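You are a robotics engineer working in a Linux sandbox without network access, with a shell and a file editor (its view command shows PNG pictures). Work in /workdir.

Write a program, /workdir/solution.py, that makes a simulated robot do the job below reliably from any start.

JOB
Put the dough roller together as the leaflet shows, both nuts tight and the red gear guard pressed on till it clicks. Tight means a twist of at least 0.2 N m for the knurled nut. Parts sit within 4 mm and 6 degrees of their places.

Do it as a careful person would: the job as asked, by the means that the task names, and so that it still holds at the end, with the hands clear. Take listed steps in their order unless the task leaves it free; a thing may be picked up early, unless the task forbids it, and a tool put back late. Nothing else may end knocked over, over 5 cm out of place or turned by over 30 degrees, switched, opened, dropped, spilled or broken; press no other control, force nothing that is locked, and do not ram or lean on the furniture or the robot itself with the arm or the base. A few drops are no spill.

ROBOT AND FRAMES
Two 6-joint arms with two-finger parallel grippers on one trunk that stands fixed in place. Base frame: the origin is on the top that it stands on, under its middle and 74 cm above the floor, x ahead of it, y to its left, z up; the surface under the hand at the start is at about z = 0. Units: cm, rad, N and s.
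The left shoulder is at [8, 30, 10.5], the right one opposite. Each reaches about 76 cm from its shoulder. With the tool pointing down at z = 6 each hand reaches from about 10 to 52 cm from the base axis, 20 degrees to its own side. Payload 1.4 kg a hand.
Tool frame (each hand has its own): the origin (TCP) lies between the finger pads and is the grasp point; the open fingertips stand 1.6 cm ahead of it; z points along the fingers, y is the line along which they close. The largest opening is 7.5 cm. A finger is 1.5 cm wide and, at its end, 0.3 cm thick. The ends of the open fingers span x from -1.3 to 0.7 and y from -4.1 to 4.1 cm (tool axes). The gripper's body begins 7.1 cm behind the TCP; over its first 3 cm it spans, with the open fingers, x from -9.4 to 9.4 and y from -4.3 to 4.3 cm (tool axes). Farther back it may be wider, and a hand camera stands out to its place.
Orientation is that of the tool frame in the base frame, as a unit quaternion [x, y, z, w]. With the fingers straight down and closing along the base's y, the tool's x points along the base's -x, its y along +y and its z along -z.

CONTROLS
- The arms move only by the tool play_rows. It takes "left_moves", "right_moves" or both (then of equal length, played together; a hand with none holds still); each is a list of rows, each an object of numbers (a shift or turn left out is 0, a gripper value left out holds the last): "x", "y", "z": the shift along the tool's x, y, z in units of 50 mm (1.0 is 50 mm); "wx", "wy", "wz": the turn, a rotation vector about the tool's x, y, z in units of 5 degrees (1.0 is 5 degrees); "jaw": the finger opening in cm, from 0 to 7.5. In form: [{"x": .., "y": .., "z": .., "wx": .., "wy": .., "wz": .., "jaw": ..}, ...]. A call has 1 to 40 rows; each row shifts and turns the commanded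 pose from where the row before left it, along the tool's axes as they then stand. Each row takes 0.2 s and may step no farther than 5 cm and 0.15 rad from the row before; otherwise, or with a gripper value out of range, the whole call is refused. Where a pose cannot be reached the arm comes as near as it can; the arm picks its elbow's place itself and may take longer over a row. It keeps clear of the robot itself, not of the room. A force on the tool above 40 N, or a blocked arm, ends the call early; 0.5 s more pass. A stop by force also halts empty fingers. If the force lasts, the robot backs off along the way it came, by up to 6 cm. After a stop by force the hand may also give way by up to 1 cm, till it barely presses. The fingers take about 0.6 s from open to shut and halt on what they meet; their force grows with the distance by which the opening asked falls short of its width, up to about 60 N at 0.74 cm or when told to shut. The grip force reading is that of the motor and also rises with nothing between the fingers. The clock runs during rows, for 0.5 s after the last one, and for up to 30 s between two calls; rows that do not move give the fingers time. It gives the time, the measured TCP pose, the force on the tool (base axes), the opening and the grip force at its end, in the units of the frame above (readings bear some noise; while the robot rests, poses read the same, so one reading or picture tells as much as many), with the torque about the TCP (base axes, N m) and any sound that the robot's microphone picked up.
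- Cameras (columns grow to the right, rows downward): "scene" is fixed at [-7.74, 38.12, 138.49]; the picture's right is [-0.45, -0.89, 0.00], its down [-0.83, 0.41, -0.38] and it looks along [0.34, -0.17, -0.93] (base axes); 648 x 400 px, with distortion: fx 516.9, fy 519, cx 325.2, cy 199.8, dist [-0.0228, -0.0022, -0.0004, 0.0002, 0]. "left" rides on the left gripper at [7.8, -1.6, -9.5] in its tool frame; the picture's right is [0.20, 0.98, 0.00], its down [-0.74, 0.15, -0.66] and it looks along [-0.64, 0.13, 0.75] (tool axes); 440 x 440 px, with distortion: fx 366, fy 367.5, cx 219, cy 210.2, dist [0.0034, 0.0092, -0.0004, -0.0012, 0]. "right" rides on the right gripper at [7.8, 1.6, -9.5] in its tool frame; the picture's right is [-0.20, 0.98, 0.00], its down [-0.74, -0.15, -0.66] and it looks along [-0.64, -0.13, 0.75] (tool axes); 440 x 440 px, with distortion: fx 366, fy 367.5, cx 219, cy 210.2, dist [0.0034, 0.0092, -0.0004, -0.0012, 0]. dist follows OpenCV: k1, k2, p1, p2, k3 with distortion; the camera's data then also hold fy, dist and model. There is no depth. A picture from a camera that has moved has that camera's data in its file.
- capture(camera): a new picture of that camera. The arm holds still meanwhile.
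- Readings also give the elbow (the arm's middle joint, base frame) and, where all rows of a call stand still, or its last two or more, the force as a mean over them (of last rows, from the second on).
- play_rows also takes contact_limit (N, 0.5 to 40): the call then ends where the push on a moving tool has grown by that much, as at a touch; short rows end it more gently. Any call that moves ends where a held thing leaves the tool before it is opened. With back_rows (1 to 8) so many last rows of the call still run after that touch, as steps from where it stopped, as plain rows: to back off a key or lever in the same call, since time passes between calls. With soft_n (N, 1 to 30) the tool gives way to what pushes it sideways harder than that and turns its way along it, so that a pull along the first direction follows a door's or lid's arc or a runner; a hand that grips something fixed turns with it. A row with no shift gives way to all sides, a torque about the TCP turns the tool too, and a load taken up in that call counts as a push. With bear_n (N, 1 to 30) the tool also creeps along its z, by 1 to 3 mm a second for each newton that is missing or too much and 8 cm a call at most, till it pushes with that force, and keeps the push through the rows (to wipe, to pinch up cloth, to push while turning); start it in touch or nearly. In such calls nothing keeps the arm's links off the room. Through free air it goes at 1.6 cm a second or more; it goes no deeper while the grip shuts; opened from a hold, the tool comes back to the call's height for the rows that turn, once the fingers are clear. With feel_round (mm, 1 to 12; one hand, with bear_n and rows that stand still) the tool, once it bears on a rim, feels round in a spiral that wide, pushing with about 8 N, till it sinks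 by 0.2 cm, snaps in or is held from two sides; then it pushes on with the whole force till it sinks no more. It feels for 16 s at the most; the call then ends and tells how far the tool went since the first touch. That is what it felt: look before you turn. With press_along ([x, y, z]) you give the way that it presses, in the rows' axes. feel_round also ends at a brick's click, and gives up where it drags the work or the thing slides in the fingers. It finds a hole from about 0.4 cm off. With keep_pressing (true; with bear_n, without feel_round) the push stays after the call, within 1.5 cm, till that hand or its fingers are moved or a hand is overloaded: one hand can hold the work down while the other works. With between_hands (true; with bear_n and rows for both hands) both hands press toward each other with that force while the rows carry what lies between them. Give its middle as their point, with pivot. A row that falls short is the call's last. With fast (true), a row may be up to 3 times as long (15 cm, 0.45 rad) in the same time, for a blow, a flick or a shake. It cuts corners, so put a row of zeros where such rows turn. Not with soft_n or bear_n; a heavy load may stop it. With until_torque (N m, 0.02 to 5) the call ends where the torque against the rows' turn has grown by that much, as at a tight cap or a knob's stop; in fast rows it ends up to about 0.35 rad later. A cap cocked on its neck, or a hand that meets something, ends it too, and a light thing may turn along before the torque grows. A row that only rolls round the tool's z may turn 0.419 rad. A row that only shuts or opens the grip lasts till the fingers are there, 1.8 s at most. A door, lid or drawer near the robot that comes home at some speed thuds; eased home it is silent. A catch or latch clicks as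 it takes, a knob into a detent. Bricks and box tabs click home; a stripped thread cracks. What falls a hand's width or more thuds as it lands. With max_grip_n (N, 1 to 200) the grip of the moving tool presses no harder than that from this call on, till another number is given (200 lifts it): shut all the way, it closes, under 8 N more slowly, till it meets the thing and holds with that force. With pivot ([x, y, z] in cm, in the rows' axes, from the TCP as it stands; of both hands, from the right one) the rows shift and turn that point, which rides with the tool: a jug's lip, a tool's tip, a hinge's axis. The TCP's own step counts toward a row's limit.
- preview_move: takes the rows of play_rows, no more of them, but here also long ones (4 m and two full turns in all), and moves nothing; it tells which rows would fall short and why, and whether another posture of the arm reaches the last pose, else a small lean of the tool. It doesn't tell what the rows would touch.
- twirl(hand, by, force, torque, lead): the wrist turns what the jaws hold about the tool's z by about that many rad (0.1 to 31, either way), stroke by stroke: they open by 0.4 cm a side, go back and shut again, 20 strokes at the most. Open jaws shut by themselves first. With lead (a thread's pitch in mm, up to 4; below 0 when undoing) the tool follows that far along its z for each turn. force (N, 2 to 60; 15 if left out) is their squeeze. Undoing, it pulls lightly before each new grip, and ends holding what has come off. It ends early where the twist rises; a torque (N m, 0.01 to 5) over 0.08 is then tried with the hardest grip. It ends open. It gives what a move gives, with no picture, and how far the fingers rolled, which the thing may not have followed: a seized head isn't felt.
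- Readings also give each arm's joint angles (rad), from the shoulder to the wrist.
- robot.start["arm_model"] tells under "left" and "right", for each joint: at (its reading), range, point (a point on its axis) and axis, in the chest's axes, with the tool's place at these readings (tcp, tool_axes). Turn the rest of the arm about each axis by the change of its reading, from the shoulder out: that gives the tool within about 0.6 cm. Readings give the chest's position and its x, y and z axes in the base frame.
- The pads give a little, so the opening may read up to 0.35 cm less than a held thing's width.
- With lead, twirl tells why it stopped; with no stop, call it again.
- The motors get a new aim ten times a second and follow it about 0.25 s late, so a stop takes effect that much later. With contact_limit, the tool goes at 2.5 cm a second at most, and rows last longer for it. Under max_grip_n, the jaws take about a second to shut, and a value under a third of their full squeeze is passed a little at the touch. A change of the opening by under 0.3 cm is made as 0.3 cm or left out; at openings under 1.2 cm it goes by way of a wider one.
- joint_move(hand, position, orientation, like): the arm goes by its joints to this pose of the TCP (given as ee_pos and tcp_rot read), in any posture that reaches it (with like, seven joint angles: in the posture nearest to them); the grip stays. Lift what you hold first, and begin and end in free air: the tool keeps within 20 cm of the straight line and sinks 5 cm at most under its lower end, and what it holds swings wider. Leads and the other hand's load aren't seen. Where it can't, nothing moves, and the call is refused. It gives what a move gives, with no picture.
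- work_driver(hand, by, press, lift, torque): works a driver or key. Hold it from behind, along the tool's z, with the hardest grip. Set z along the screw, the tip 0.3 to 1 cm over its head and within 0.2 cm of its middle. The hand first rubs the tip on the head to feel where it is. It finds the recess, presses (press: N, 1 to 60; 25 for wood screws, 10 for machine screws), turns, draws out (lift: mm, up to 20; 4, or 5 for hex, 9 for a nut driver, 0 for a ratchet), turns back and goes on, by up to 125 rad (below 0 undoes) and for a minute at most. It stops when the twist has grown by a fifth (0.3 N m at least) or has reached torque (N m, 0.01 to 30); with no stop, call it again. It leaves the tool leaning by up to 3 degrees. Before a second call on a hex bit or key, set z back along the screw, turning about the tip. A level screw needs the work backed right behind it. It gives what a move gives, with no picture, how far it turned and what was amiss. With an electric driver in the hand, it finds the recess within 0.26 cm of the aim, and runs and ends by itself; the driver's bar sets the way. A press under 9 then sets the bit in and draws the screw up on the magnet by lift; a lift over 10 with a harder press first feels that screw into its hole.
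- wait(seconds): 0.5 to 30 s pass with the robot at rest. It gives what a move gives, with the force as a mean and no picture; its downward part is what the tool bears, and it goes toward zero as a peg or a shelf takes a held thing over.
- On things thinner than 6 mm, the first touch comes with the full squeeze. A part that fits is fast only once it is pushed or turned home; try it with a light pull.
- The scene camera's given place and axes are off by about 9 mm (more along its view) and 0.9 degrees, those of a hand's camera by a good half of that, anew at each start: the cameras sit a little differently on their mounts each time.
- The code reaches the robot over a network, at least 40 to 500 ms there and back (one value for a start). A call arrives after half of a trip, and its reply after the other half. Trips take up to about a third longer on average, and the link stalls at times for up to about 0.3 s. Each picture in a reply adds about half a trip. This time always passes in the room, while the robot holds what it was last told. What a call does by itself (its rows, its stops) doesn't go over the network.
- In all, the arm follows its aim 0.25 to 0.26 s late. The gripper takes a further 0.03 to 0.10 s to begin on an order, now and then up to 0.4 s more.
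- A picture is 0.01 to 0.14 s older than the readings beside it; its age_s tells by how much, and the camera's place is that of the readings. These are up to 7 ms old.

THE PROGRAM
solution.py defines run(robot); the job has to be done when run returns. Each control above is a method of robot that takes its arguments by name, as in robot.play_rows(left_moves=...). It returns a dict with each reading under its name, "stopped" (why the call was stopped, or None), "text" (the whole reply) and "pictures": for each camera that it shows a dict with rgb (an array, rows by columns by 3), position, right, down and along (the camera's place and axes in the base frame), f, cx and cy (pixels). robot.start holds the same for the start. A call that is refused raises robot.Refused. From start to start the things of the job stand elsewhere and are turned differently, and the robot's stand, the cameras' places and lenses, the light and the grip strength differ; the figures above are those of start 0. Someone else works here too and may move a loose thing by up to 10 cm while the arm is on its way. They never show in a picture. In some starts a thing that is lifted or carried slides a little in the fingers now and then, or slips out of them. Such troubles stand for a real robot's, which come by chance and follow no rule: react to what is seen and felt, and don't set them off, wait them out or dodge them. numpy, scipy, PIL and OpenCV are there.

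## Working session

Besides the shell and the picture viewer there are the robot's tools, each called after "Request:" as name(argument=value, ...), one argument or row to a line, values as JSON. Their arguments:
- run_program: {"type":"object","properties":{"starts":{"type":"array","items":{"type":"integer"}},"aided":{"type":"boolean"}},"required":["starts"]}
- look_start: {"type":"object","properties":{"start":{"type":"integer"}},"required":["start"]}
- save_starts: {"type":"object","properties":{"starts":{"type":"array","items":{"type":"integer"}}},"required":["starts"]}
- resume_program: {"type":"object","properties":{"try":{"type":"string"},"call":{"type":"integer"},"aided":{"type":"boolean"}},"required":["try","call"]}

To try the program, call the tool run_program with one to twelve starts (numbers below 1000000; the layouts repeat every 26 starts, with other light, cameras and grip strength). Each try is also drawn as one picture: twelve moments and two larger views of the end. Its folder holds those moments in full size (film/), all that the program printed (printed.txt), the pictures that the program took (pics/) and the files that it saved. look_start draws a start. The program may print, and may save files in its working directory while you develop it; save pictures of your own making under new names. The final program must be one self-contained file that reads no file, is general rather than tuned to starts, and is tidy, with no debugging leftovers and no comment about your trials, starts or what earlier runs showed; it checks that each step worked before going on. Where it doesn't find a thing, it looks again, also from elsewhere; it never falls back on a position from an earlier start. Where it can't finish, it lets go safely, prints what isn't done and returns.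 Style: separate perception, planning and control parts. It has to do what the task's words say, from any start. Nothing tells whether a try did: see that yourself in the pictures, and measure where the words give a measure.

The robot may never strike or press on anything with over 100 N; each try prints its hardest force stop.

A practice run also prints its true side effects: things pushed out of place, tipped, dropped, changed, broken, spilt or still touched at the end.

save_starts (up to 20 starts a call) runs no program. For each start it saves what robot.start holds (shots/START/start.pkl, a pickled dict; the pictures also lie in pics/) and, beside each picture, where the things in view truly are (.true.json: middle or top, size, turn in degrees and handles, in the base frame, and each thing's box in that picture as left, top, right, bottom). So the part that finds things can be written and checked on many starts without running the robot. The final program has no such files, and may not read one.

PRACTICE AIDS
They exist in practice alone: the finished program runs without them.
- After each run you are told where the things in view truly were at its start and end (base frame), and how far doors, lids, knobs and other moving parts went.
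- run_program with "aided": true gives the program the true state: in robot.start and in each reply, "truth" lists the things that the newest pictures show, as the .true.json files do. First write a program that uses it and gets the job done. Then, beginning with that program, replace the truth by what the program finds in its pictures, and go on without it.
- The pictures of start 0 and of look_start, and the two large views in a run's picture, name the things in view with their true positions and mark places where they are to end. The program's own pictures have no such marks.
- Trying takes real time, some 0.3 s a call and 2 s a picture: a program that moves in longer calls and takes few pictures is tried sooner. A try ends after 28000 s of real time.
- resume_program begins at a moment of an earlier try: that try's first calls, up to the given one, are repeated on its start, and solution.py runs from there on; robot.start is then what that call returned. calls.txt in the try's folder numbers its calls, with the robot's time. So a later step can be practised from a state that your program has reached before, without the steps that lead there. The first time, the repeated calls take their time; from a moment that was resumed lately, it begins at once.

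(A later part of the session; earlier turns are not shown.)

```bash
cd /workdir && cat src/l_handler.py src/m_job.py
```

```text
# ======================================================================================
# Control: handling the parts
# ======================================================================================

SEATED, ASTRAY = 0.42, 0.7
PLATE_SEATED, PLATE_ON_PINS = 0.65, 1.1
NUT_SQUEEZE, NUT_TWIST = 40, 0.33
CLIP_FORCE = 24
# Where each try aims, counted from where the pictures put the hole.
PROBES = ring(np.vstack([np.zeros((4, 2)), circle((0, 0), 0.16, 5)[[0, 2, 4, 1, 3]], circle((0, 0), -0.28, 7)[[0, 2, 4, 6, 1, 3, 5]]]), 2, 0)


class Handler:
    """Picks parts up, puts them down, fits them to the frame and makes them fast."""

    def __init__(self, world, arms, sight):
        self.world, self.arms, self.sight = world, arms, sight

    def hover(self, side, thing, grip):
        """Brings the open fingers over a part, and follows it until a picture shows it where it was thought to be.
        Returns the tool's pose for the grip."""
        for _ in range(3):
            thought = thing.pose @ grip.pose
            self.arms.travel_to(side, backed_off(thought), widest_opening(self.world, side, thing, thought, grip.width))
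            gone = self.sight.is_gone(side, thing)
            T, thing.exact = thing.pose @ grip.pose, False
            if gone:
                break
            if distance(thought, T)[0] < 1.5:
                if has_room(self.world, side, T, [thing]):
                    return T
                break
        raise Setback('the %s is not where the hand expects it' % thing.kind.name)

    def pick(self, hop):
        world, arms, side, grip, thing = self.world, self.arms, hop.side, hop.grip, hop.thing
        thing.pose = hop.start
        T, opening = self.hover(side, thing, grip), world.openings[side]
        arms.settle(side, arms.within_reach(side, backed_off(T, APPROACH - 0.3)))
        miss = arms.settle(side, arms.within_reach(side, T), 12)
        sunk = np.clip((world.tool(side) - T)[2, 3], 0, max(0, -thing.lowest))
        T = shifted(T, UP * sunk)
        if miss - sunk > 0.6:
            raise Setback('the fingers do not get round the %s' % thing.kind.name)
        if not arms.shut_on(side, grip.width):
            arms.set_jaw(side, opening)
            raise Setback('the fingers missed the %s' % thing.kind.name)
        self.sight.overview.forget(thing)
        play = step_to(world.tool(side), T) * [1, 0, 1, 0, 1, 0]
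        world.holds[side], thing.exact = Hold(thing, nudged(np.eye(4), play) @ inv(grip.pose), grip.width), True
        self.lift(side)
        if not self.sight.held_in(self.sight.look(side)):
            raise Setback('the %s does not sit well between the fingers' % thing.kind.name)

    def lift(self, side):
        """Lifts the held part clear of everything. If it does not come, lets go of it where it is."""
        thing = self.world.holds[side].thing
        T = self.arms.within_reach(side, shifted(self.world.tool(side), UP * lift_to_clear(self.world, thing)))
        if not self.arms.feel_to(side, T, 20):
            self.let_go(side)
            raise Setback('the %s does not come up' % thing.kind.name)

    def let_go(self, side):
        """Opens the fingers and draws them up clear of the part."""
        self.arms.unload(side)
        hold, self.world.holds[side] = self.world.holds[side], None
        hold.thing.exact = False
        self.sight.overview.forget(hold.thing)
        self.arms.set_jaw(side, opened(hold.width, TIGHT_GAP))
        tips = apply(self.world.tool(side), fingers(3.0).corners)[:, 2].min()
        self.arms.rise(side, np.clip(hold.thing.extent[:, 2].max() - tips + 1, 2.2, 8))

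    def put_down(self, side, place):
        hold = self.world.holds[side]
        self.arms.travel_to(side, shifted(place @ inv(hold.pose), UP * APPROACH))
        self.sight.held_in(self.sight.look(side))
        self.arms.glide(side, self.arms.within_reach(side, shifted(place @ inv(hold.pose), UP * 0.8)))
        self.lower(side, 2.1)

    def lower(self, side, depth):
        """Lowers the held part until it bears on something, and lets go of it."""
        thing = self.world.holds[side].thing
        self.arms.feel_to(side, self.arms.within_reach(side, shifted(self.world.tool(side), -UP * depth)), 6, 0.25)
        self.world.strayed[thing.kind] = thing.middle
        self.let_go(side)

    def misplacement(self, side, place):
        """Looks at the held part and the frame. Returns how the part is off a place in the frame's axes, as a shift
        and an angle, and the tool's pose that puts it there."""
        picture, hold = self.sight.look(side), self.world.holds[side]
        self.sight.held_in(picture)
        frame, place = self.sight.frame_in(picture), shifted(place, hold.bias)
        T = self.arms.within_reach(side, frame @ place @ inv(hold.pose), (frame @ place)[:3, 3])
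        return (inv(frame) @ hold.thing.pose - place)[:3, 3], distance(self.world.tool(side), T)[1], T

    def line_up(self, side, place):
        """Brings the held part to a free place in the frame's axes. Returns the tool's pose for that."""
        for _ in range(4):
            shift, angle, T = self.misplacement(side, place)
            if np.linalg.norm(shift[:2]) < 0.3 and abs(shift[2]) < 0.5 and angle < 1.2 * DEG:
                break
            self.arms.glide(side, T)
        return T

    def rejudge_distance(self, side, height):
        """A plate that bears on its pins but seems to stand higher is farther from the camera than it seems.
        Takes that into account, and returns whether it makes a difference."""
        hold = self.world.holds[side]
        change = np.clip(hold.bias[2] + height - PLATE_ON_PINS, 0, 0.7) - hold.bias[2]
        if hold.thing.kind is not PLATE or abs(change) < 0.2:
            return False
        sight = (inv(self.world.frame.pose) @ self.world.tool(side))[:3, :3] @ unit((self.sight.mounts[side] - hold.pose)[:3, 3] * [1, 0, 1])
        hold.bias = (hold.bias[2] + change) * np.r_[sight[:2] / max(sight[2], 0.6), 1]
        return True

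    def insert(self, side, start, place, overshoot):
        """Moves the held part from a free place in the frame's axes into a narrow one. Friction leaves the hand off its aim
        by the same amount whenever it comes the same way, so the miss of one try is made good in the next."""
        world, arms, hold, aim = self.world, self.arms, self.world.holds[side], None
        lead = (start - place)[:3, 3]
        back, way = unit(lead), -world.frame.pose[:3, :3] @ unit(lead)
        for attempt, probe in enumerate(PROBES):
            if aim is None:
                aim, length, held = self.line_up(side, start), np.linalg.norm(lead), hold.pose
            if not has_room(world, side, world.frame.pose @ place @ inv(hold.pose)):
                raise Setback('the %s has shifted too far in the fingers' % hold.thing.kind.name)
            stir = 0.6 * (attempt % 3 == 2)
            stopped = arms.tap(side, shifted(aim, probe), way, 1.15, stir)
            shift, angle, T = self.misplacement(side, place)
            if SEATED < shift @ back < length - 0.65 and np.linalg.norm(np.cross(shift, back)) < ASTRAY:
                arms.feel_to(side, shifted(T, way * overshoot), 8, 0.4)
                shift, angle, T = self.misplacement(side, place)
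            left, (slid, swung) = shift @ back, distance(held, hold.pose)
            seated = left < (PLATE_SEATED - hold.bias[2] / 2 if hold.thing.kind is PLATE else SEATED)
            if np.linalg.norm(np.cross(shift, back)) > ASTRAY or not seated and (slid > 0.5 or max(swung, angle) > 3.5 * DEG):
                arms.feel_to(side, arms.within_reach(side, shifted(world.tool(side), way * (left - np.linalg.norm(lead)))), 15)
                aim = None
            elif seated:
                return
            elif not stopped and self.rejudge_distance(side, left):
                aim = None
            elif left < length - 0.65:
                length = left + 0.4
                aim = arms.within_reach(side, shifted(T, -way * length))
            elif not stir:
                here, there = hold.thing.pose, shifted(T @ hold.pose, probe - way * left)
                aim = shifted(turned(aim, here[:3, 3], yaw_of(there @ inv(here))), (there - here)[:3, 3])
        raise Setback('the %s does not go in' % hold.thing.kind.name)

    def clip_on(self, side, seat):
        """Sets the held part right over its clip and presses it down until it clicks."""
        hold, above = self.world.holds[side], shifted(seat, 0.35 * UP)
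        aim = shifted(self.misplacement(side, above)[2], 0.35 * UP)
        for attempt in range(12):
            self.arms.tap(side, aim, -UP, 0.35)
            shift, angle, T = self.misplacement(side, above)
            if np.abs(shift[:2]).max() > ASTRAY:
                break
            aim = self.arms.within_reach(side, shifted(T, UP * shift[2]) @ inv(self.world.tool(side)) @ aim, hold.thing.pose[:3, 3])
            ready = np.abs(shift[:2]).max() < 0.13 and angle < 1.5 * DEG
            if shift[2] < 0.8 and (ready or attempt % 3 == 2) and self.arms.press_to_click(side, CLIP_FORCE + attempt):
                return
        raise Setback('the %s does not click' % hold.thing.kind.name)

    def fit(self, hop):
        """Brings the held part along its way to its seat, and lets go of it there."""
        world, side, step, hold = self.world, hop.side, hop.step, self.world.holds[hop.side]
        seat = step.kind.twin_nearest(step.seat, inv(world.frame.pose) @ hop.goal)
        entries = [world.frame.pose @ shifted(seat, step.way[0] + UP * extra) @ inv(hold.pose) for extra in (1.2, 0.7, 0.2)]
        self.arms.travel_to(side, next((T for T in entries if self.arms.reaches(side, T)), entries[-1]))
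        passed = []
        try:
            for start, end in step.legs:
                passed.append(shifted(seat, start))
                self.insert(side, passed[-1], shifted(seat, end), 0.5 * (start is step.way[-1] and step.kind is not GUARD))
            if step.kind is NUT:
                self.start_thread(side, step)
            elif step.kind is GUARD:
                self.clip_on(side, seat)
        except Setback:
            for place in passed[::-1] if world.holds[side] else ():
                self.arms.feel_to(side, self.arms.within_reach(side, world.frame.pose @ place @ inv(hold.pose)), 15)
            raise
        world.set_in(step, hop.thing)
        self.let_go(side)

    def start_thread(self, side, step):
        """Gives the held nut, which sits on its stud's smooth tip, its first turn."""
        world = self.world
        tools, fine = circling(world, side, world.holds[side].thing, shifted(world.tool(side), -UP * 0.4), world.seat(step)[:3, 3])
        self.arms.through(side, tools[:np.r_[True, fine[1:], False].argmin()], pressing=True)

    def tighten(self, side, step, stroke):
        """Turns a nut down, stroke by stroke, until it has reached its seat and its twist stops a stroke at once."""
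        world, arms, nut, opening = self.world, self.arms, self.world.seated[step], opened(NUT_WIDTH, TIGHT_GAP + 0.2)
        arms.travel_to(side, backed_off(pose(nut.pose[:3, 3]) @ stroke[0], 2.2), opening)
        for _ in range(10 * 60 // len(stroke)):
            arms.glide(side, pose(nut.pose[:3, 3]) @ stroke[0])
            off = self.sight.off_seat(side, step, nut)
            if off is not None:
                world.slack[step] = np.clip(off[2, 3], 0, step.catch + 0.2)
            world.refresh()
            tools = pose(nut.pose[:3, 3]) @ stroke
            if not arms.shut_on(side, NUT_WIDTH, NUT_SQUEEZE):
                arms.set_jaw(side, opening, max_grip_n=200)
                world.lose(world.unseat(step))
                raise Lost('the nut is not on its stud')
            try:
                stopped = arms.through(side, tools[1:], until_torque=NUT_TWIST)
                reached = np.argmin([distance(T, world.tool(side))[1] for T in tools])
            finally:
                arms.set_jaw(side, opening, max_grip_n=200)
            if stopped and reached < 5 and world.slack[step] < 0.3:
                del world.slack[step]
                return arms.rise(side, APPROACH)
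            arms.through(side, tools[reached::-1])
        raise Setback('the nut does not get tight')


# ======================================================================================
# The job
# ======================================================================================

class Job:
    """Works through the leaflet. After a setback it frees the hands, takes stock and goes on from what it then knows."""

    MOST_TRIES, MOST_SETBACKS = 80, 30

    def __init__(self, robot):
        self.world = World()
        self.arms = Arms(robot, self.world)
        self.sight = Sight(robot, self.world, self.arms)
        self.scout = Scout(self.world, self.arms, self.sight)
        self.handler = Handler(self.world, self.arms, self.sight)
        self.failed = []

    def steps_due(self):
        """What is left of the first stage that is not done."""
        return next(filter(None, ([step for step in stage if not self.world.is_done(step)] for stage in STAGES)), [])

    def dislike(self, kind, side, grip):
        """A change of arms costs a little; a grip like one that has failed costs more."""
        alike = [distance(twin @ hop.grip.pose, grip.pose) for hop in self.failed if hop.thing.kind is kind and hop.side == side
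                 for twin in kind.twins[:1]]
        return 0.8 * (side != self.scout.working) + sum(2.0 * np.exp(-shift - turn / (20 * DEG)) for shift, turn in alike)

    def plan(self, things, aside=False):
        return best_hop([GripPlanner(self.world, thing, step, functools.partial(self.dislike, thing.kind), aside)
                         for thing in things for step in self.world.open_steps(thing.kind)])

    def next_hop(self, kind):
        """The next carry toward putting a part of this kind on the frame, with that part or one in the way."""
        world, scout = self.world, self.scout
        thing = about_to_be_shut_in(world)
        if not thing:
            scout.find(kind)
        things, aside = [thing] if thing else world.loose(kind), False
        for _ in range(3):
            if not things:
                return None
            hop = self.plan(things, aside)
            thing = hop.thing if hop else min(things, key=lambda thing: thing.exact)
            scout.inspect(thing, hop)
            hop = self.plan([thing], aside)
            in_the_way = lying_on(world, thing) or (None if hop else crowding(world, thing))
            if not in_the_way:
                if hop and (hop.cost < GripPlanner.DEAD_END or aside or thing.kind is not kind):
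                    return hop
                break
            things, aside = [in_the_way], in_the_way.kind is not kind
        raise Setback('no way to bring the %s to its place' % thing.kind.name)

    def carry(self, hop):
        self.scout.take_over(hop.side)
        pushed = False
        try:
            self.handler.pick(hop)
            if hop.final:
                pushed = True
                self.handler.fit(hop)
                self.scout.confirm(hop.side, hop.step)
                pushed = hop.step.kind is GUARD
            else:
                self.handler.put_down(hop.side, hop.goal)
        except Setback as setback:
            if not isinstance(setback, Lost):
                self.failed.append(hop)
            raise
        finally:
            if pushed:
                self.world.calibration.doubt_frame()

    def tighten(self, step):
        strokes = {side: longest_stroke(self.world, side, self.world.seated[step]) for side in SIDES}
        side = max(SIDES, key=lambda side: len(strokes[side]) * (1.5 if side == self.scout.working else 1))
        if len(strokes[side]) < 8:
            raise Setback('no room to turn the nut')
        self.scout.take_over(side)
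        self.handler.tighten(side, step, strokes[side])

    def advance(self):
        """Tightens one nut or carries one part."""
        steps = self.steps_due()
        self.scout.take_stock()
        self.scout.find(FRAME)
        for step in steps:
            if step in self.world.slack:
                return self.tighten(step)
        if hop := self.next_hop(steps[0].kind):
            self.carry(hop)

    def free_hands(self, anyhow):
        """Puts down what is held on a free spot, or, if it has to be done anyhow, where it is. Then draws the arms back."""
        for side, hold in self.world.holds.items():
            if hold and anyhow:
                self.handler.lower(side, hold.thing.lowest + 1)
            elif hold:
                self.handler.lift(side)
                hop = self.plan([hold.thing], aside=True)
                if not hop:
                    raise Setback('no free spot for the %s' % hold.thing.kind.name)
                self.handler.put_down(side, hop.goal)
            elif side == self.scout.working:
                self.arms.rise(side, APPROACH)
        self.scout.stand_back()

    def goes_through(self, action, *arguments):
        try:
            action(*arguments)
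            return True
        except Exception as trouble:
            print('Setback:', trouble)
            self.world.setbacks += 1
            return False

    def attempt(self, action):
        """Returns whether the action went through. If it did not, the hands are freed for what comes next."""
        if self.goes_through(action):
            return True
        any(self.goes_through(self.free_hands, anyhow) for anyhow in (False, False, False, True, True))
        return False

    def run(self):
        any(self.attempt(self.scout.survey) for _ in range(3))
        for _ in range(self.MOST_TRIES):
            if self.steps_due() and self.world.setbacks < self.MOST_SETBACKS and not any(self.world.holds.values()):
                self.attempt(self.advance)
        self.attempt(self.scout.stand_back)
        undone = [step.kind.name for stage in STAGES for step in stage if not self.world.is_done(step)]
        print('Not done: ' + ', '.join(undone) if undone else 'The dough roller is assembled.')


def run(robot):
    Job(robot).run()
```

```bash
cd /workdir && cat src/g_sight.py; cat src/d_tints.py
```

```text
# ======================================================================================
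# Perception: keeping what is known up to date
# ======================================================================================

def size_rank(thing):
    return next(rank for rank, group in enumerate(BY_SIZE) if thing.kind in group)


class Overview:
    """The table as the fixed camera has shown it. Where an arm is in the way, an earlier picture fills in."""

    def __init__(self, world, shot):
        self.world, self.picture, self.refuted = world, Picture(shot), []
        self.tint, self.known = np.zeros(self.picture.rgb.shape, np.float32), np.zeros(self.picture.veil.shape, bool)
        self.register()
        self.add(shot)

    def robot_solids(self):
        world = self.world
        arms = [arm_solids(side, world.postures[side] + world.calibration.errors[side][:6], world.openings[side]) for side in SIDES]
        return sum(arms + [hold.thing.bulk for hold in world.holds.values() if hold], MAST)

    def register(self):
        """Corrects the camera's given pose by where the robot's feet show."""
        picture, given = self.picture, inv(self.picture.pose)
        fitter = EdgeFitter(picture, FEET)
        picture.veil = picture.silhouette(self.robot_solids(), given)
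        T = fitter.slide(given, 22)
        picture.veil = picture.silhouette(self.robot_solids(), T)
        trust = carried(firmness(0.6, 0.6, 0.9, 0.01, 0.01, 0.01), given)
        picture.pose = inv(fitter.refine(T, given, trust, (3, 2, 1.4, 1, 0.8)).pose)

    def add(self, shot):
        picture = Picture(shot)
        picture.pose = self.picture.pose
        picture.veil = picture.silhouette(self.robot_solids() + COLUMNS + FEET.solids, inv(picture.pose), 4)
        fresh = picture.veil == 0
        self.tint[fresh], self.known[fresh] = tints_of(picture)[fresh], True
        self.world.outline = table_outline(picture, self.tint, self.known)
        grid = np.array([(x, y, 0) for x in range(-4, 72, 2) for y in range(-90, 91, 2)], float)
        out = np.min([np.linalg.norm(grid[:, :2] - shoulder(side)[:2], axis=1) for side in SIDES], 0)
        self.world.spots = grid[(out > 8) & (out < 62) & (depth_within(self.world.outline, grid) > 1)]

    def forget(self, thing):
        """Drops what the pictures showed of a thing, as it is about to be elsewhere."""
        self.known[self.picture.silhouette(thing.bulk, inv(self.picture.pose), 4) > 0] = False

    def shows(self, places):
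        """Which places on the table have been seen, with nothing in front of them."""
        self.picture.veil = self.picture.silhouette([solid for thing in self.world.things if thing.kind is not LEAFLET
                                                     for solid in thing.bulk], inv(self.picture.pose), 2) | ~self.known
        return self.picture.shows(self.picture.project(places))

    def take_stock(self):
        """Strikes off the things that the pictures no longer bear out, and searches for the missing ones."""
        world = self.world
        finder = Finder(self.picture, self.tint, self.known, world.outline)
        for thing in world.seated.values():
            finder.claim(thing)
        for thing in sorted(world.things, key=size_rank):
            if thing not in world.seated.values() and not world.is_held(thing):
                here, near = (finder.match(thing.kind, thing.pose, reach) for reach in (0.8, 3))
                least = max(Finder.GOOD, 0.75 * near.quality) if thing.kind is FRAME or not thing.exact else 0
                if here.seen > 0.5 and here.quality < least:
                    world.lose(thing)
                else:
                    finder.claim(thing)
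        for find in finder.search(world.missing(), world.strayed, self.refuted):
            world.add(find.kind, find.pose)


class Sight:
    """Takes pictures and measures things in them."""

    FOUND, SURE = 0.4, 0.48

    def __init__(self, robot, world, arms):
        self.robot, self.world, self.arms = robot, world, arms
        self.overview = Overview(world, robot.start['pictures']['scene'])
        self.given, self.mounts, self.finger_shots = {}, {}, {side: [] for side in SIDES}
        for side in SIDES:
            picture = Picture(robot.start['pictures'][side])
            self.given[side] = inv(arms.read[side]) @ picture.pose
            self.learn_mount(side, picture)

    def overlook(self):
        self.overview.add(self.robot.capture(camera='scene')['pictures']['scene'])

    def learn_mount(self, side, picture):
        self.finger_shots[side].append(finger_fit(picture, self.given[side], self.world.openings[side]))
        self.mounts[side] = find_mount(self.given[side], self.finger_shots[side])

    def look(self, side):
        self.arms.come_to_rest(side)
        picture = Picture(self.robot.capture(camera=side)['pictures'][side])
        self.arms.note(side, picture.pose @ inv(self.given[side]))
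        if not self.world.holds[side] and len(self.finger_shots[side]) < 8 and self.world.openings[side] > 3:
            self.learn_mount(side, picture)
        picture.side = side
        picture.pose = self.world.tool(side) @ self.mounts[side]
        picture.veil = picture.silhouette(fingers(round(self.world.openings[side], 1)).solids, inv(self.mounts[side]), 3)
        picture.veil[385:] = 1
        return picture

    def finder(self, picture):
        small, other = picture.halved(), other_side(picture.side)
        robot = COLUMNS + FEET.solids + MAST + arm_solids(other, self.world.postures[other], self.world.openings[other])
        ahead = [solid for solid in robot if apply(inv(small.pose), solid.corners)[:, 2].min() > 1]
        small.veil |= small.silhouette(ahead, inv(small.pose), 2)
        return Finder(small, tints_of(small), small.veil == 0, self.world.outline)

    def fitter(self, picture, thing):
        """An edge fitter for a thing, which leaves out what other things hide of it."""
        eye, reach = picture.pose[:3, 3], thing.kind.shape.radius
        way, screens = thing.middle - eye, []
        for other in self.world.things:
            along = np.clip((other.middle - eye) @ way / (way @ way), 0, 1)
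            if other is not thing and other.exact and np.linalg.norm(eye + along * way - other.middle) < reach + other.kind.shape.radius:
                screens.append((other.kind.shape, picture.local(other.pose)))
        return EdgeFitter(picture, thing.kind.shape, screens)

    def frame_in(self, picture):
        """Measures the frame and learns from it where the hand is. Returns the frame's pose as this picture has it. Where
        little of it shows, that only touches up what was known."""
        world, side = self.world, picture.side
        fitter, T = self.fitter(picture, world.frame), picture.local(world.frame.pose)
        for loose in (False, True)[not world.calibration.is_sound(side):]:
            if loose:
                fit = fitter.refine(fitter.slide(T, 70), T, firmness(2, 2, 2, 0.1, 0.1, 0.1), (8, 6, 4, 3, 2, 1.4, 1, 0.8))
            else:
                fit = fitter.refine(T, T, firmness(0.4, 0.4, 0.4, 0.02, 0.02, 0.02))
            if fit.support > self.FOUND and fit.count > 150:
                world.calibration.add(side, world.postures[side], self.mounts[side] @ fit.pose, fit.information)
                world.frame.exact = True
                world.refresh()
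                picture.pose = world.tool(side) @ self.mounts[side]
                return picture.pose @ fit.pose
        fit = fitter.refine(T, T, firmness(0.15, 0.15, 0.15, 0.005, 0.005, 0.005))
        return picture.pose @ fit.pose if fit.support > 0.5 and fit.count > 35 else world.frame.pose

    def held_in(self, picture):
        """Checks how the held part sits between the fingers, and follows it if it has slid. Returns whether it was found.
        A plate may show little but its long edges, which hardly tell its distance, so it takes more to believe that it has."""
        hold, mount = self.world.holds[picture.side], self.mounts[picture.side]
        fitter, T = self.fitter(picture, hold.thing), inv(mount) @ hold.pose
        trust = carried(firmness(0.4, 0.05, 0.3, 0.01, 0.1, 0.01), hold.pose)
        weight, gain = (10, 0.12) if hold.thing.kind is PLATE else (1, 0.03)
        best = fitter.refine(T, T, firmness(*[1e-5] * 6), (0.8,))
        for fit, margin in ((fitter.refine(T, T, weight * trust, (3, 2, 1.4, 1, 0.8)), 0.03),
                            (fitter.refine(fitter.slide(T, 40), T, trust, (6, 4, 3, 2, 1.4, 1, 0.8)), gain)):
            if fit.support > max(0.35, best.support + margin):
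                best, hold.pose = fit, hold.thing.kind.twin_nearest(mount @ fit.pose, hold.pose)
        self.world.refresh()
        return best.support > 0.3

    def rest_fit(self, picture, thing, T, slant=0.02, reach=0):
        """The fit, in the base frame, of a thing that lies about at the pose T, give or take a slant. The smaller the
        thing shows, the less its size says about its distance, and the more its expected height counts."""
        fitter, start, shape = self.fitter(picture, thing), picture.local(T), thing.kind.shape
        trust = carried(firmness(1.5, 1.5, 0.4 + 4 * slant, slant, slant, 0.2), pose(R=T[:3, :3]))
        fit = fitter.refine(fitter.slide(start, reach) if reach else start, start, trust, (6, 4, 3, 2, 1.4, 1, 0.8))
        ray = picture.pose[:3, :3] @ apply(fit.pose, shape.middle)
        excess = picture.pose[2, 3] + ray[2] - apply(T, shape.middle)[2]
        doubt = (0.4 * (ray @ ray) / (picture.focal[0] * shape.radius) / (0.25 + slant * shape.radius)) ** 2
        lowest = apply(picture.pose @ fit.pose, shape.corners)[:, 2].min()
        fit.pose = shifted(picture.pose @ fit.pose, -ray / min(ray[2], -5) * min(excess * doubt / (1 + doubt), lowest + 0.7))
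        return fit

    def thing_in(self, picture, thing, reaches=(0,), support=FOUND):
        """Measures a thing within so many pixels of where it is thought to be. Returns whether it was found."""
        fit = max((self.rest_fit(picture, thing, thing.pose, reach=reach) for reach in reaches), key=lambda fit: fit.support)
        if fit.support > support:
            thing.pose, thing.exact = thing.kind.twin_nearest(fit.pose, thing.pose), True
        return fit.support > support

    def is_gone(self, side, thing):
        """Measures a thing that the hand is about to grip. Returns whether the camera shows that it is not there."""
        picture = self.look(side)
        in_view = len(self.fitter(picture, thing).in_view(picture.local(thing.pose))) > 70
        return in_view and not any(self.thing_in(picture, thing, reaches, self.SURE) for reaches in ((0, 14, 40), (70, 110)))

    def may_lean(self, thing):
        """Plates are laid out leaning; other parts lean only after they have been moved, and only if something props them."""
        props = Space([other.bulk for other in self.world.things if other is not thing])
        return (thing.kind is PLATE or thing.kind in self.world.strayed) and props.gaps(apply(thing.pose, part_skin(thing.kind, 1.5))) < 1.5

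    def facing(self, finder, thing, T):
        """A standing guard has nearly the same edges from the front as from behind, so its paint has to tell which way it
        faces. Returns its pose, and whether the view does tell; if not, it is taken to face as was thought."""
        if thing.kind is not GUARD or not GUARD.is_upright(T):
            return T, True
        both = [T, T @ HALF_TURN]
        scores = [finder.match(GUARD, each, 0.1).score for each in both]
        if min(scores) < 0.94 * max(scores):
            return both[np.argmax(scores)], True
        return min(both, key=lambda each: distance(each, thing.pose)[1]), False

    def recognise(self, picture, finder, thing):
        """How a loose thing lies, by its paint and its edges (None if it is not to be seen), and whether its facing is plain."""
        kind, found, best = thing.kind, None, 0
        finds = finder.finds_at(kind, finder.picture.project(thing.middle), 2.5, kind.ways if kind in self.world.strayed else kind.usual)
        starts = [turned(find.pose, apply(find.pose, kind.shape.middle), yaw) for find in finds
                  if find.quality > 0.3 and find.score > 0.6 * finds[0].score for yaw in np.arange(0, kind.period(find.pose), np.pi)]
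        for start, slant in itertools.product(starts + [thing.pose], (0.02, 0.15)[:1 + self.may_lean(thing)]):
            fit = self.rest_fit(picture, thing, start, slant, 14 * (start is thing.pose))
            paint = finder.match(kind, fit.pose, 0.1)
            merit = fit.support + 0.5 * paint.score / max(finds[0].score, 1) - 0.3 * slant + 0.03 * kind.is_upright(fit.pose)
            if merit > best and fit.support > (self.FOUND if paint.quality > 0.5 else self.SURE):
                found, best = fit.pose, merit
        return (None, False) if found is None else self.facing(finder, thing, found)

    def recognise_around(self, side, target):
        """Measures what lies close to a loose part, and then recognises the part itself."""
        picture, near = self.look(side), Space([target.bulk])
        finder = self.finder(picture)
        for thing in sorted(self.world.things, key=size_rank):
            if thing is not target and thing.kind is not LEAFLET and near.gaps(apply(thing.pose, part_skin(thing.kind, 1.5))) < Space.FAR:
                if not thing.exact and finder.match(thing.kind, thing.pose, 0).seen > 0.75:
                    T = self.recognise(picture, finder, thing)[0]
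                    if T is not None and thing.kind.lie_alike(T, thing.pose):
                        thing.pose, thing.exact = T, True
                if thing.exact:
                    finder.claim(thing)
        return self.recognise(picture, finder, target)

    def search_with(self, side):
        """Searches a hand's view for the missing things. Returns which of the table's spots it showed."""
        picture, world = self.look(side), self.world
        finder = self.finder(picture)
        for thing in world.things:
            finder.claim(thing)
        finder.picture.veil = np.uint8(finder.scores['known'] == 0)
        for find in finder.search([kind for kind in world.missing() if kind.grips or kind is FRAME], world.missing()):
            if find.seen > 0.4:
                world.add(find.kind, find.pose)
        near = np.linalg.norm(world.spots - picture.pose[:3, 3], axis=1) < 60
        return near & finder.picture.shows(finder.picture.project(world.spots), 15)

    def off_seat(self, side, step, thing, support=FOUND):
        """Looks for a part at a step's seat. Returns its pose in the seat's axes, or None if it is not to be seen there."""
        picture = self.look(side)
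        seat = self.frame_in(picture) @ step.seat
        thing.pose = shifted(seat, UP * self.world.slack.get(step, 0))
        return inv(seat) @ thing.pose if self.thing_in(picture, thing, support=support) else None


# ======================================================================================
# Perception: finding things by their paint and outline
# ======================================================================================

# A pixel's tint is its brightness, warmth and yellowness, as logarithms and less those of the table around it.
# For each paint: its mean tint, the spreads, and how brightness and yellowness rise with warmth.
PAINTS = {
    'table': ((0.0, 0.0, 0.0), (0.06, 0.045, 0.009), (-1.3, 0.07)),
    'shade': ((-0.2, 0.02, 0.0), (0.2, 0.05, 0.011), (-1.0, 0.08)),
    'wood': ((0.08, 0.12, -0.01), (0.11, 0.045, 0.01), (-0.5, 0.1)),
    'brown': ((-0.63, 0.15, -0.05), (0.22, 0.09, 0.023), (-1.1, 0.1)),
    'brass': ((-0.42, 0.53, 0.17), (0.19, 0.33, 0.027), (-0.74, 0.3)),
    'red': ((-0.59, 0.56, -0.42), (0.18, 0.24, 0.12), (-0.5, 0.0)),
    'blue': ((-0.4, -1.0, -0.11), (0.2, 0.2, 0.022), (0.86, 0.0)),
    'black': ((-1.1, -0.27, -0.06), (0.32, 0.19, 0.022), (0.0, 0.15)),
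    'steel': ((0.03, -0.36, -0.05), (0.26, 0.12, 0.016), (-1.2, 0.13)),
    'white': ((0.33, -0.44, -0.055), (0.16, 0.07, 0.012), (-1.6, 0.1))}


def tints_of(picture):
    """The picture's tints. The table is the most common warm colour, and the light on it changes slowly."""
    r, g, b = np.moveaxis(np.log(cv2.GaussianBlur(picture.rgb.astype(np.float32), (0, 0), 0.6) + 4), -1, 0)
    tint = np.stack([(r + g + b) / 3, r - b, g - (r + b) / 2], -1)
    warm = (np.abs(tint[..., 1] - 0.65) < 0.27) & (np.abs(tint[..., 2] - 0.08) < 0.07) & (picture.veil == 0)
    tint -= np.median(tint[warm], 0) if warm.sum() > 200 else np.float32([4.85, 0.62, 0.08])
    for spread, tolerance in ((40, 0.14), (14, 0.07)):
        weight = warm * np.exp(-0.5 * ((tint / np.float32([0.3, tolerance, 0.025])) ** 2).sum(-1))
        sums = cv2.GaussianBlur(np.dstack([tint * weight[..., None], weight]), (0, 0), spread)
        tint -= sums[..., :3] / (sums[..., 3:] + 0.01)
    return tint


def paint_scores(tint):
    """For each paint, the log odds of each pixel against its showing whatever else. `around` is for the bare table."""
    density = {}
    for paint, (mean, spread, (brighter, yellower)) in PAINTS.items():
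        off = tint - np.float32(mean)
        off -= off[..., 1:2] * np.float32([brighter, 0, yellower])
        density[paint] = (1 + ((off / np.float32(spread)) ** 2).sum(-1) / 8) ** -5.5 / float(np.prod(spread))
    bare = 0.75 * density['table'] + 0.25 * density['shade']
    anything = bare + 0.01 * sum(density.values()) + 0.05
    return {paint: np.log(np.clip(value / anything, 0.1, 50)) for paint, value in {**density, 'around': bare}.items()}


def table_outline(picture, tint, known):
    """The corners of the table that the robot stands on, as far as a picture from above shows it."""
    bare = cv2.morphologyEx(((paint_scores(tint)['around'] > -0.7) & known).astype(np.uint8), cv2.MORPH_OPEN, disc(4))
    patch = cv2.connectedComponents(bare)[1]
    rows, columns = np.nonzero(bare)
    places = picture.on_plane(np.c_[columns, rows])[:, :2]
    own = np.isin(patch[rows, columns], patch[rows, columns][np.linalg.norm(places - [25, 0], axis=1) < 50])
    return cv2.convexHull(places[own].astype(np.float32))[:, 0]


def depth_within(outline, places):
    """How far places on the table's plane lie inside a convex outline."""
    sides = ConvexHull(outline).equations
    return -(places[..., :2] @ sides[:, :2].T + sides[:, 2]).max(-1)


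@dataclass(eq=False)
class Find:
    """`score` sums the log odds over the thing's area, `quality` is their mean, and `seen` is the share of it in view."""
    kind: Kind
    pose: np.ndarray
    score: float = 0.0
    quality: float = 0.0
    seen: float = 0.0


class Finder:
    """Finds things in a picture's tints, leaving out the pixels that other things have claimed."""

    GOOD, BAND = 0.55, 4

    def __init__(self, picture, tint, known, outline):
        self.picture, self.scores = picture, paint_scores(tint)
        self.scores['known'] = np.ones_like(self.scores['around'])
        grid = np.stack(np.meshgrid(*(np.arange(0, n, 2) for n in picture.size)), -1)
        on_table = depth_within(outline, picture.on_plane(grid.reshape(-1, 2))).reshape(grid.shape[:2]) > 0
        self.leave_out(~(known & on_table.repeat(2, 0).repeat(2, 1)))
        self.scores['around'][self.scores['known'] == 0] = -0.6
        self.leave_out(np.pad(np.zeros(picture.size[::-1] - 2, bool), 1, constant_values=True))

    def leave_out(self, mask):
        for scores in self.scores.values():
            scores[mask] = 0

    def claim(self, thing):
        grow = 5 if thing.kind is LEAFLET else 2
        self.leave_out(self.picture.silhouette(thing.kind.shape.solids + thing.kind.behind[:1], self.picture.local(thing.pose), grow) > 0)

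    def scale_at(self, point):
        return self.picture.focal[0] / max(8.0, np.linalg.norm(point - self.picture.pose[:3, 3]))

    def stamp(self, kind, T):
        """A corner pixel, and from there on what share of each pixel the thing's paints and a band around it cover."""
        solids = kind.shape.solids
        corners = apply(T, kind.shape.corners)
        pixels = self.picture.project(corners).clip(-0.3 * self.picture.size, 1.3 * self.picture.size)
        corner = np.floor(pixels.min(0)).astype(int) - self.BAND
        size = np.ceil(pixels.max(0)).astype(int) + self.BAND + 1 - corner
        cuts = np.cumsum([len(solid.corners) for solid in solids])[:-1]
        outlines = np.split(np.round(((pixels - corner) * 3 + 1) * 4).astype(np.int32), cuts)
        paints, canvas = list(dict.fromkeys(solid.paint for solid in solids)), np.zeros(3 * size[::-1], np.uint8)
        for k in np.argsort([heights.max() for heights in np.split(corners[:, 2], cuts)]):
            cv2.fillConvexPoly(canvas, cv2.convexHull(outlines[k]), 1 + paints.index(solids[k].paint), shift=2)
        masks = {paint: cv2.resize(np.float32(canvas == k + 1), size, interpolation=cv2.INTER_AREA) for k, paint in enumerate(paints)}
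        whole = sum(masks.values())
        masks['around'] = cv2.dilate(whole, disc(self.BAND - 1)) - cv2.dilate(whole, disc(1))
        return corner, masks, whole

    def match(self, kind, T, reach):
        """The best place within `reach` cm for a thing turned as in T."""
        middle = apply(T, kind.shape.middle)
        scale = self.scale_at(middle)
        reach = int(np.ceil(reach * scale))
        corner, masks, whole = self.stamp(kind, T)
        size = np.array(whole.shape[::-1])
        centre = corner + (size - 1) / 2
        scores = sum(cv2.matchTemplate(cv2.getRectSubPix(self.scores[paint], size + 2 * reach, centre), mask, cv2.TM_CCORR)
                     for paint, mask in masks.items())
        shift = np.array(cv2.minMaxLoc(scores)[3]) - reach
        moved = self.picture.on_plane([self.picture.project(middle) + shift], middle[2])[0]
        seen, area = (cv2.getRectSubPix(self.scores['known'], size, centre + shift) * whole).sum(), whole.sum() + 1e-6
        return Find(kind, shifted(T, moved - middle), scores.max() / scale ** 2, scores.max() / max(seen, 0.5 * area), seen / area)

    def finds_at(self, kind, pixel, reach, rests):
        """For each way of lying, the turn and place near a pixel that fit best; the best first."""
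        finds = []
        for rest in rests:
            middle = apply(rest, kind.shape.middle)
            place = self.picture.on_plane([pixel], middle[2])[0]
            start, step = shifted(rest, place - middle), min(20 * DEG, 1.8 / kind.shape.radius)
            best = max((self.match(kind, turned(start, place, yaw), reach) for yaw in np.arange(0, kind.period(rest), step)),
                       key=lambda find: find.score)
            for turn in (step / 2, step / 4):
                best = max((self.match(kind, turned(best.pose, apply(best.pose, kind.shape.middle), yaw), 0.8) for yaw in (0, -turn, turn)),
                           key=lambda find: find.score)
            best.score *= 1.0 if rest is kind.usual[0] else 0.9
            finds.append(best)
        return sorted(finds, key=lambda find: -find.score)

    def spots(self, kind):
        """The few pixels around which the most of a kind's main paint lies."""
        shape, scale = kind.shape, self.scale_at(self.picture.on_plane([self.picture.size / 2])[0])
        paint = np.maximum(self.scores[shape.solids[0].paint], 0)
        amount = cv2.GaussianBlur(paint, (0, 0), 0.3 * scale * (shape.high - shape.low)[:2].min())
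        window = np.ones([2 * int(0.4 * scale * shape.radius) + 3] * 2, np.uint8)
        rows, columns = np.nonzero((amount == cv2.dilate(amount, window)) & (amount > 0.25))
        strongest = np.argsort(-amount[rows, columns])[:int(np.clip(30 / shape.radius, 1, 5))]
        return list(zip(columns[strongest], rows[strongest]))

    def search(self, wanted, tumbled, refuted=()):
        """Finds as many of the wanted kinds as it can, big things first, but none where it has been refuted.
        The tumbled kinds may lie any way up."""
        wanted, found = list(wanted), []
        for group in BY_SIZE:
            finds = {}
            while kinds := [kind for kind in group if kind in wanted]:
                finds = {(kind, spot): self.match(kind, finds[kind, spot].pose, 0.5) if (kind, spot) in finds else
                         self.finds_at(kind, spot, 0.55 * kind.shape.radius + 0.3, kind.ways if kind in tumbled else kind.usual[:1])[0]
                         for kind in kinds for spot in self.spots(kind)}
                good = [find for find in finds.values() if find.quality > self.GOOD
                        and not any(thing.kind is find.kind and distance(thing.pose, find.pose)[0] < 1.5 for thing in refuted)]
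                if not good:
                    break
                found.append(max(good, key=lambda find: find.score))
                wanted.remove(found[-1].kind)
                self.claim(found[-1])
        return found
```

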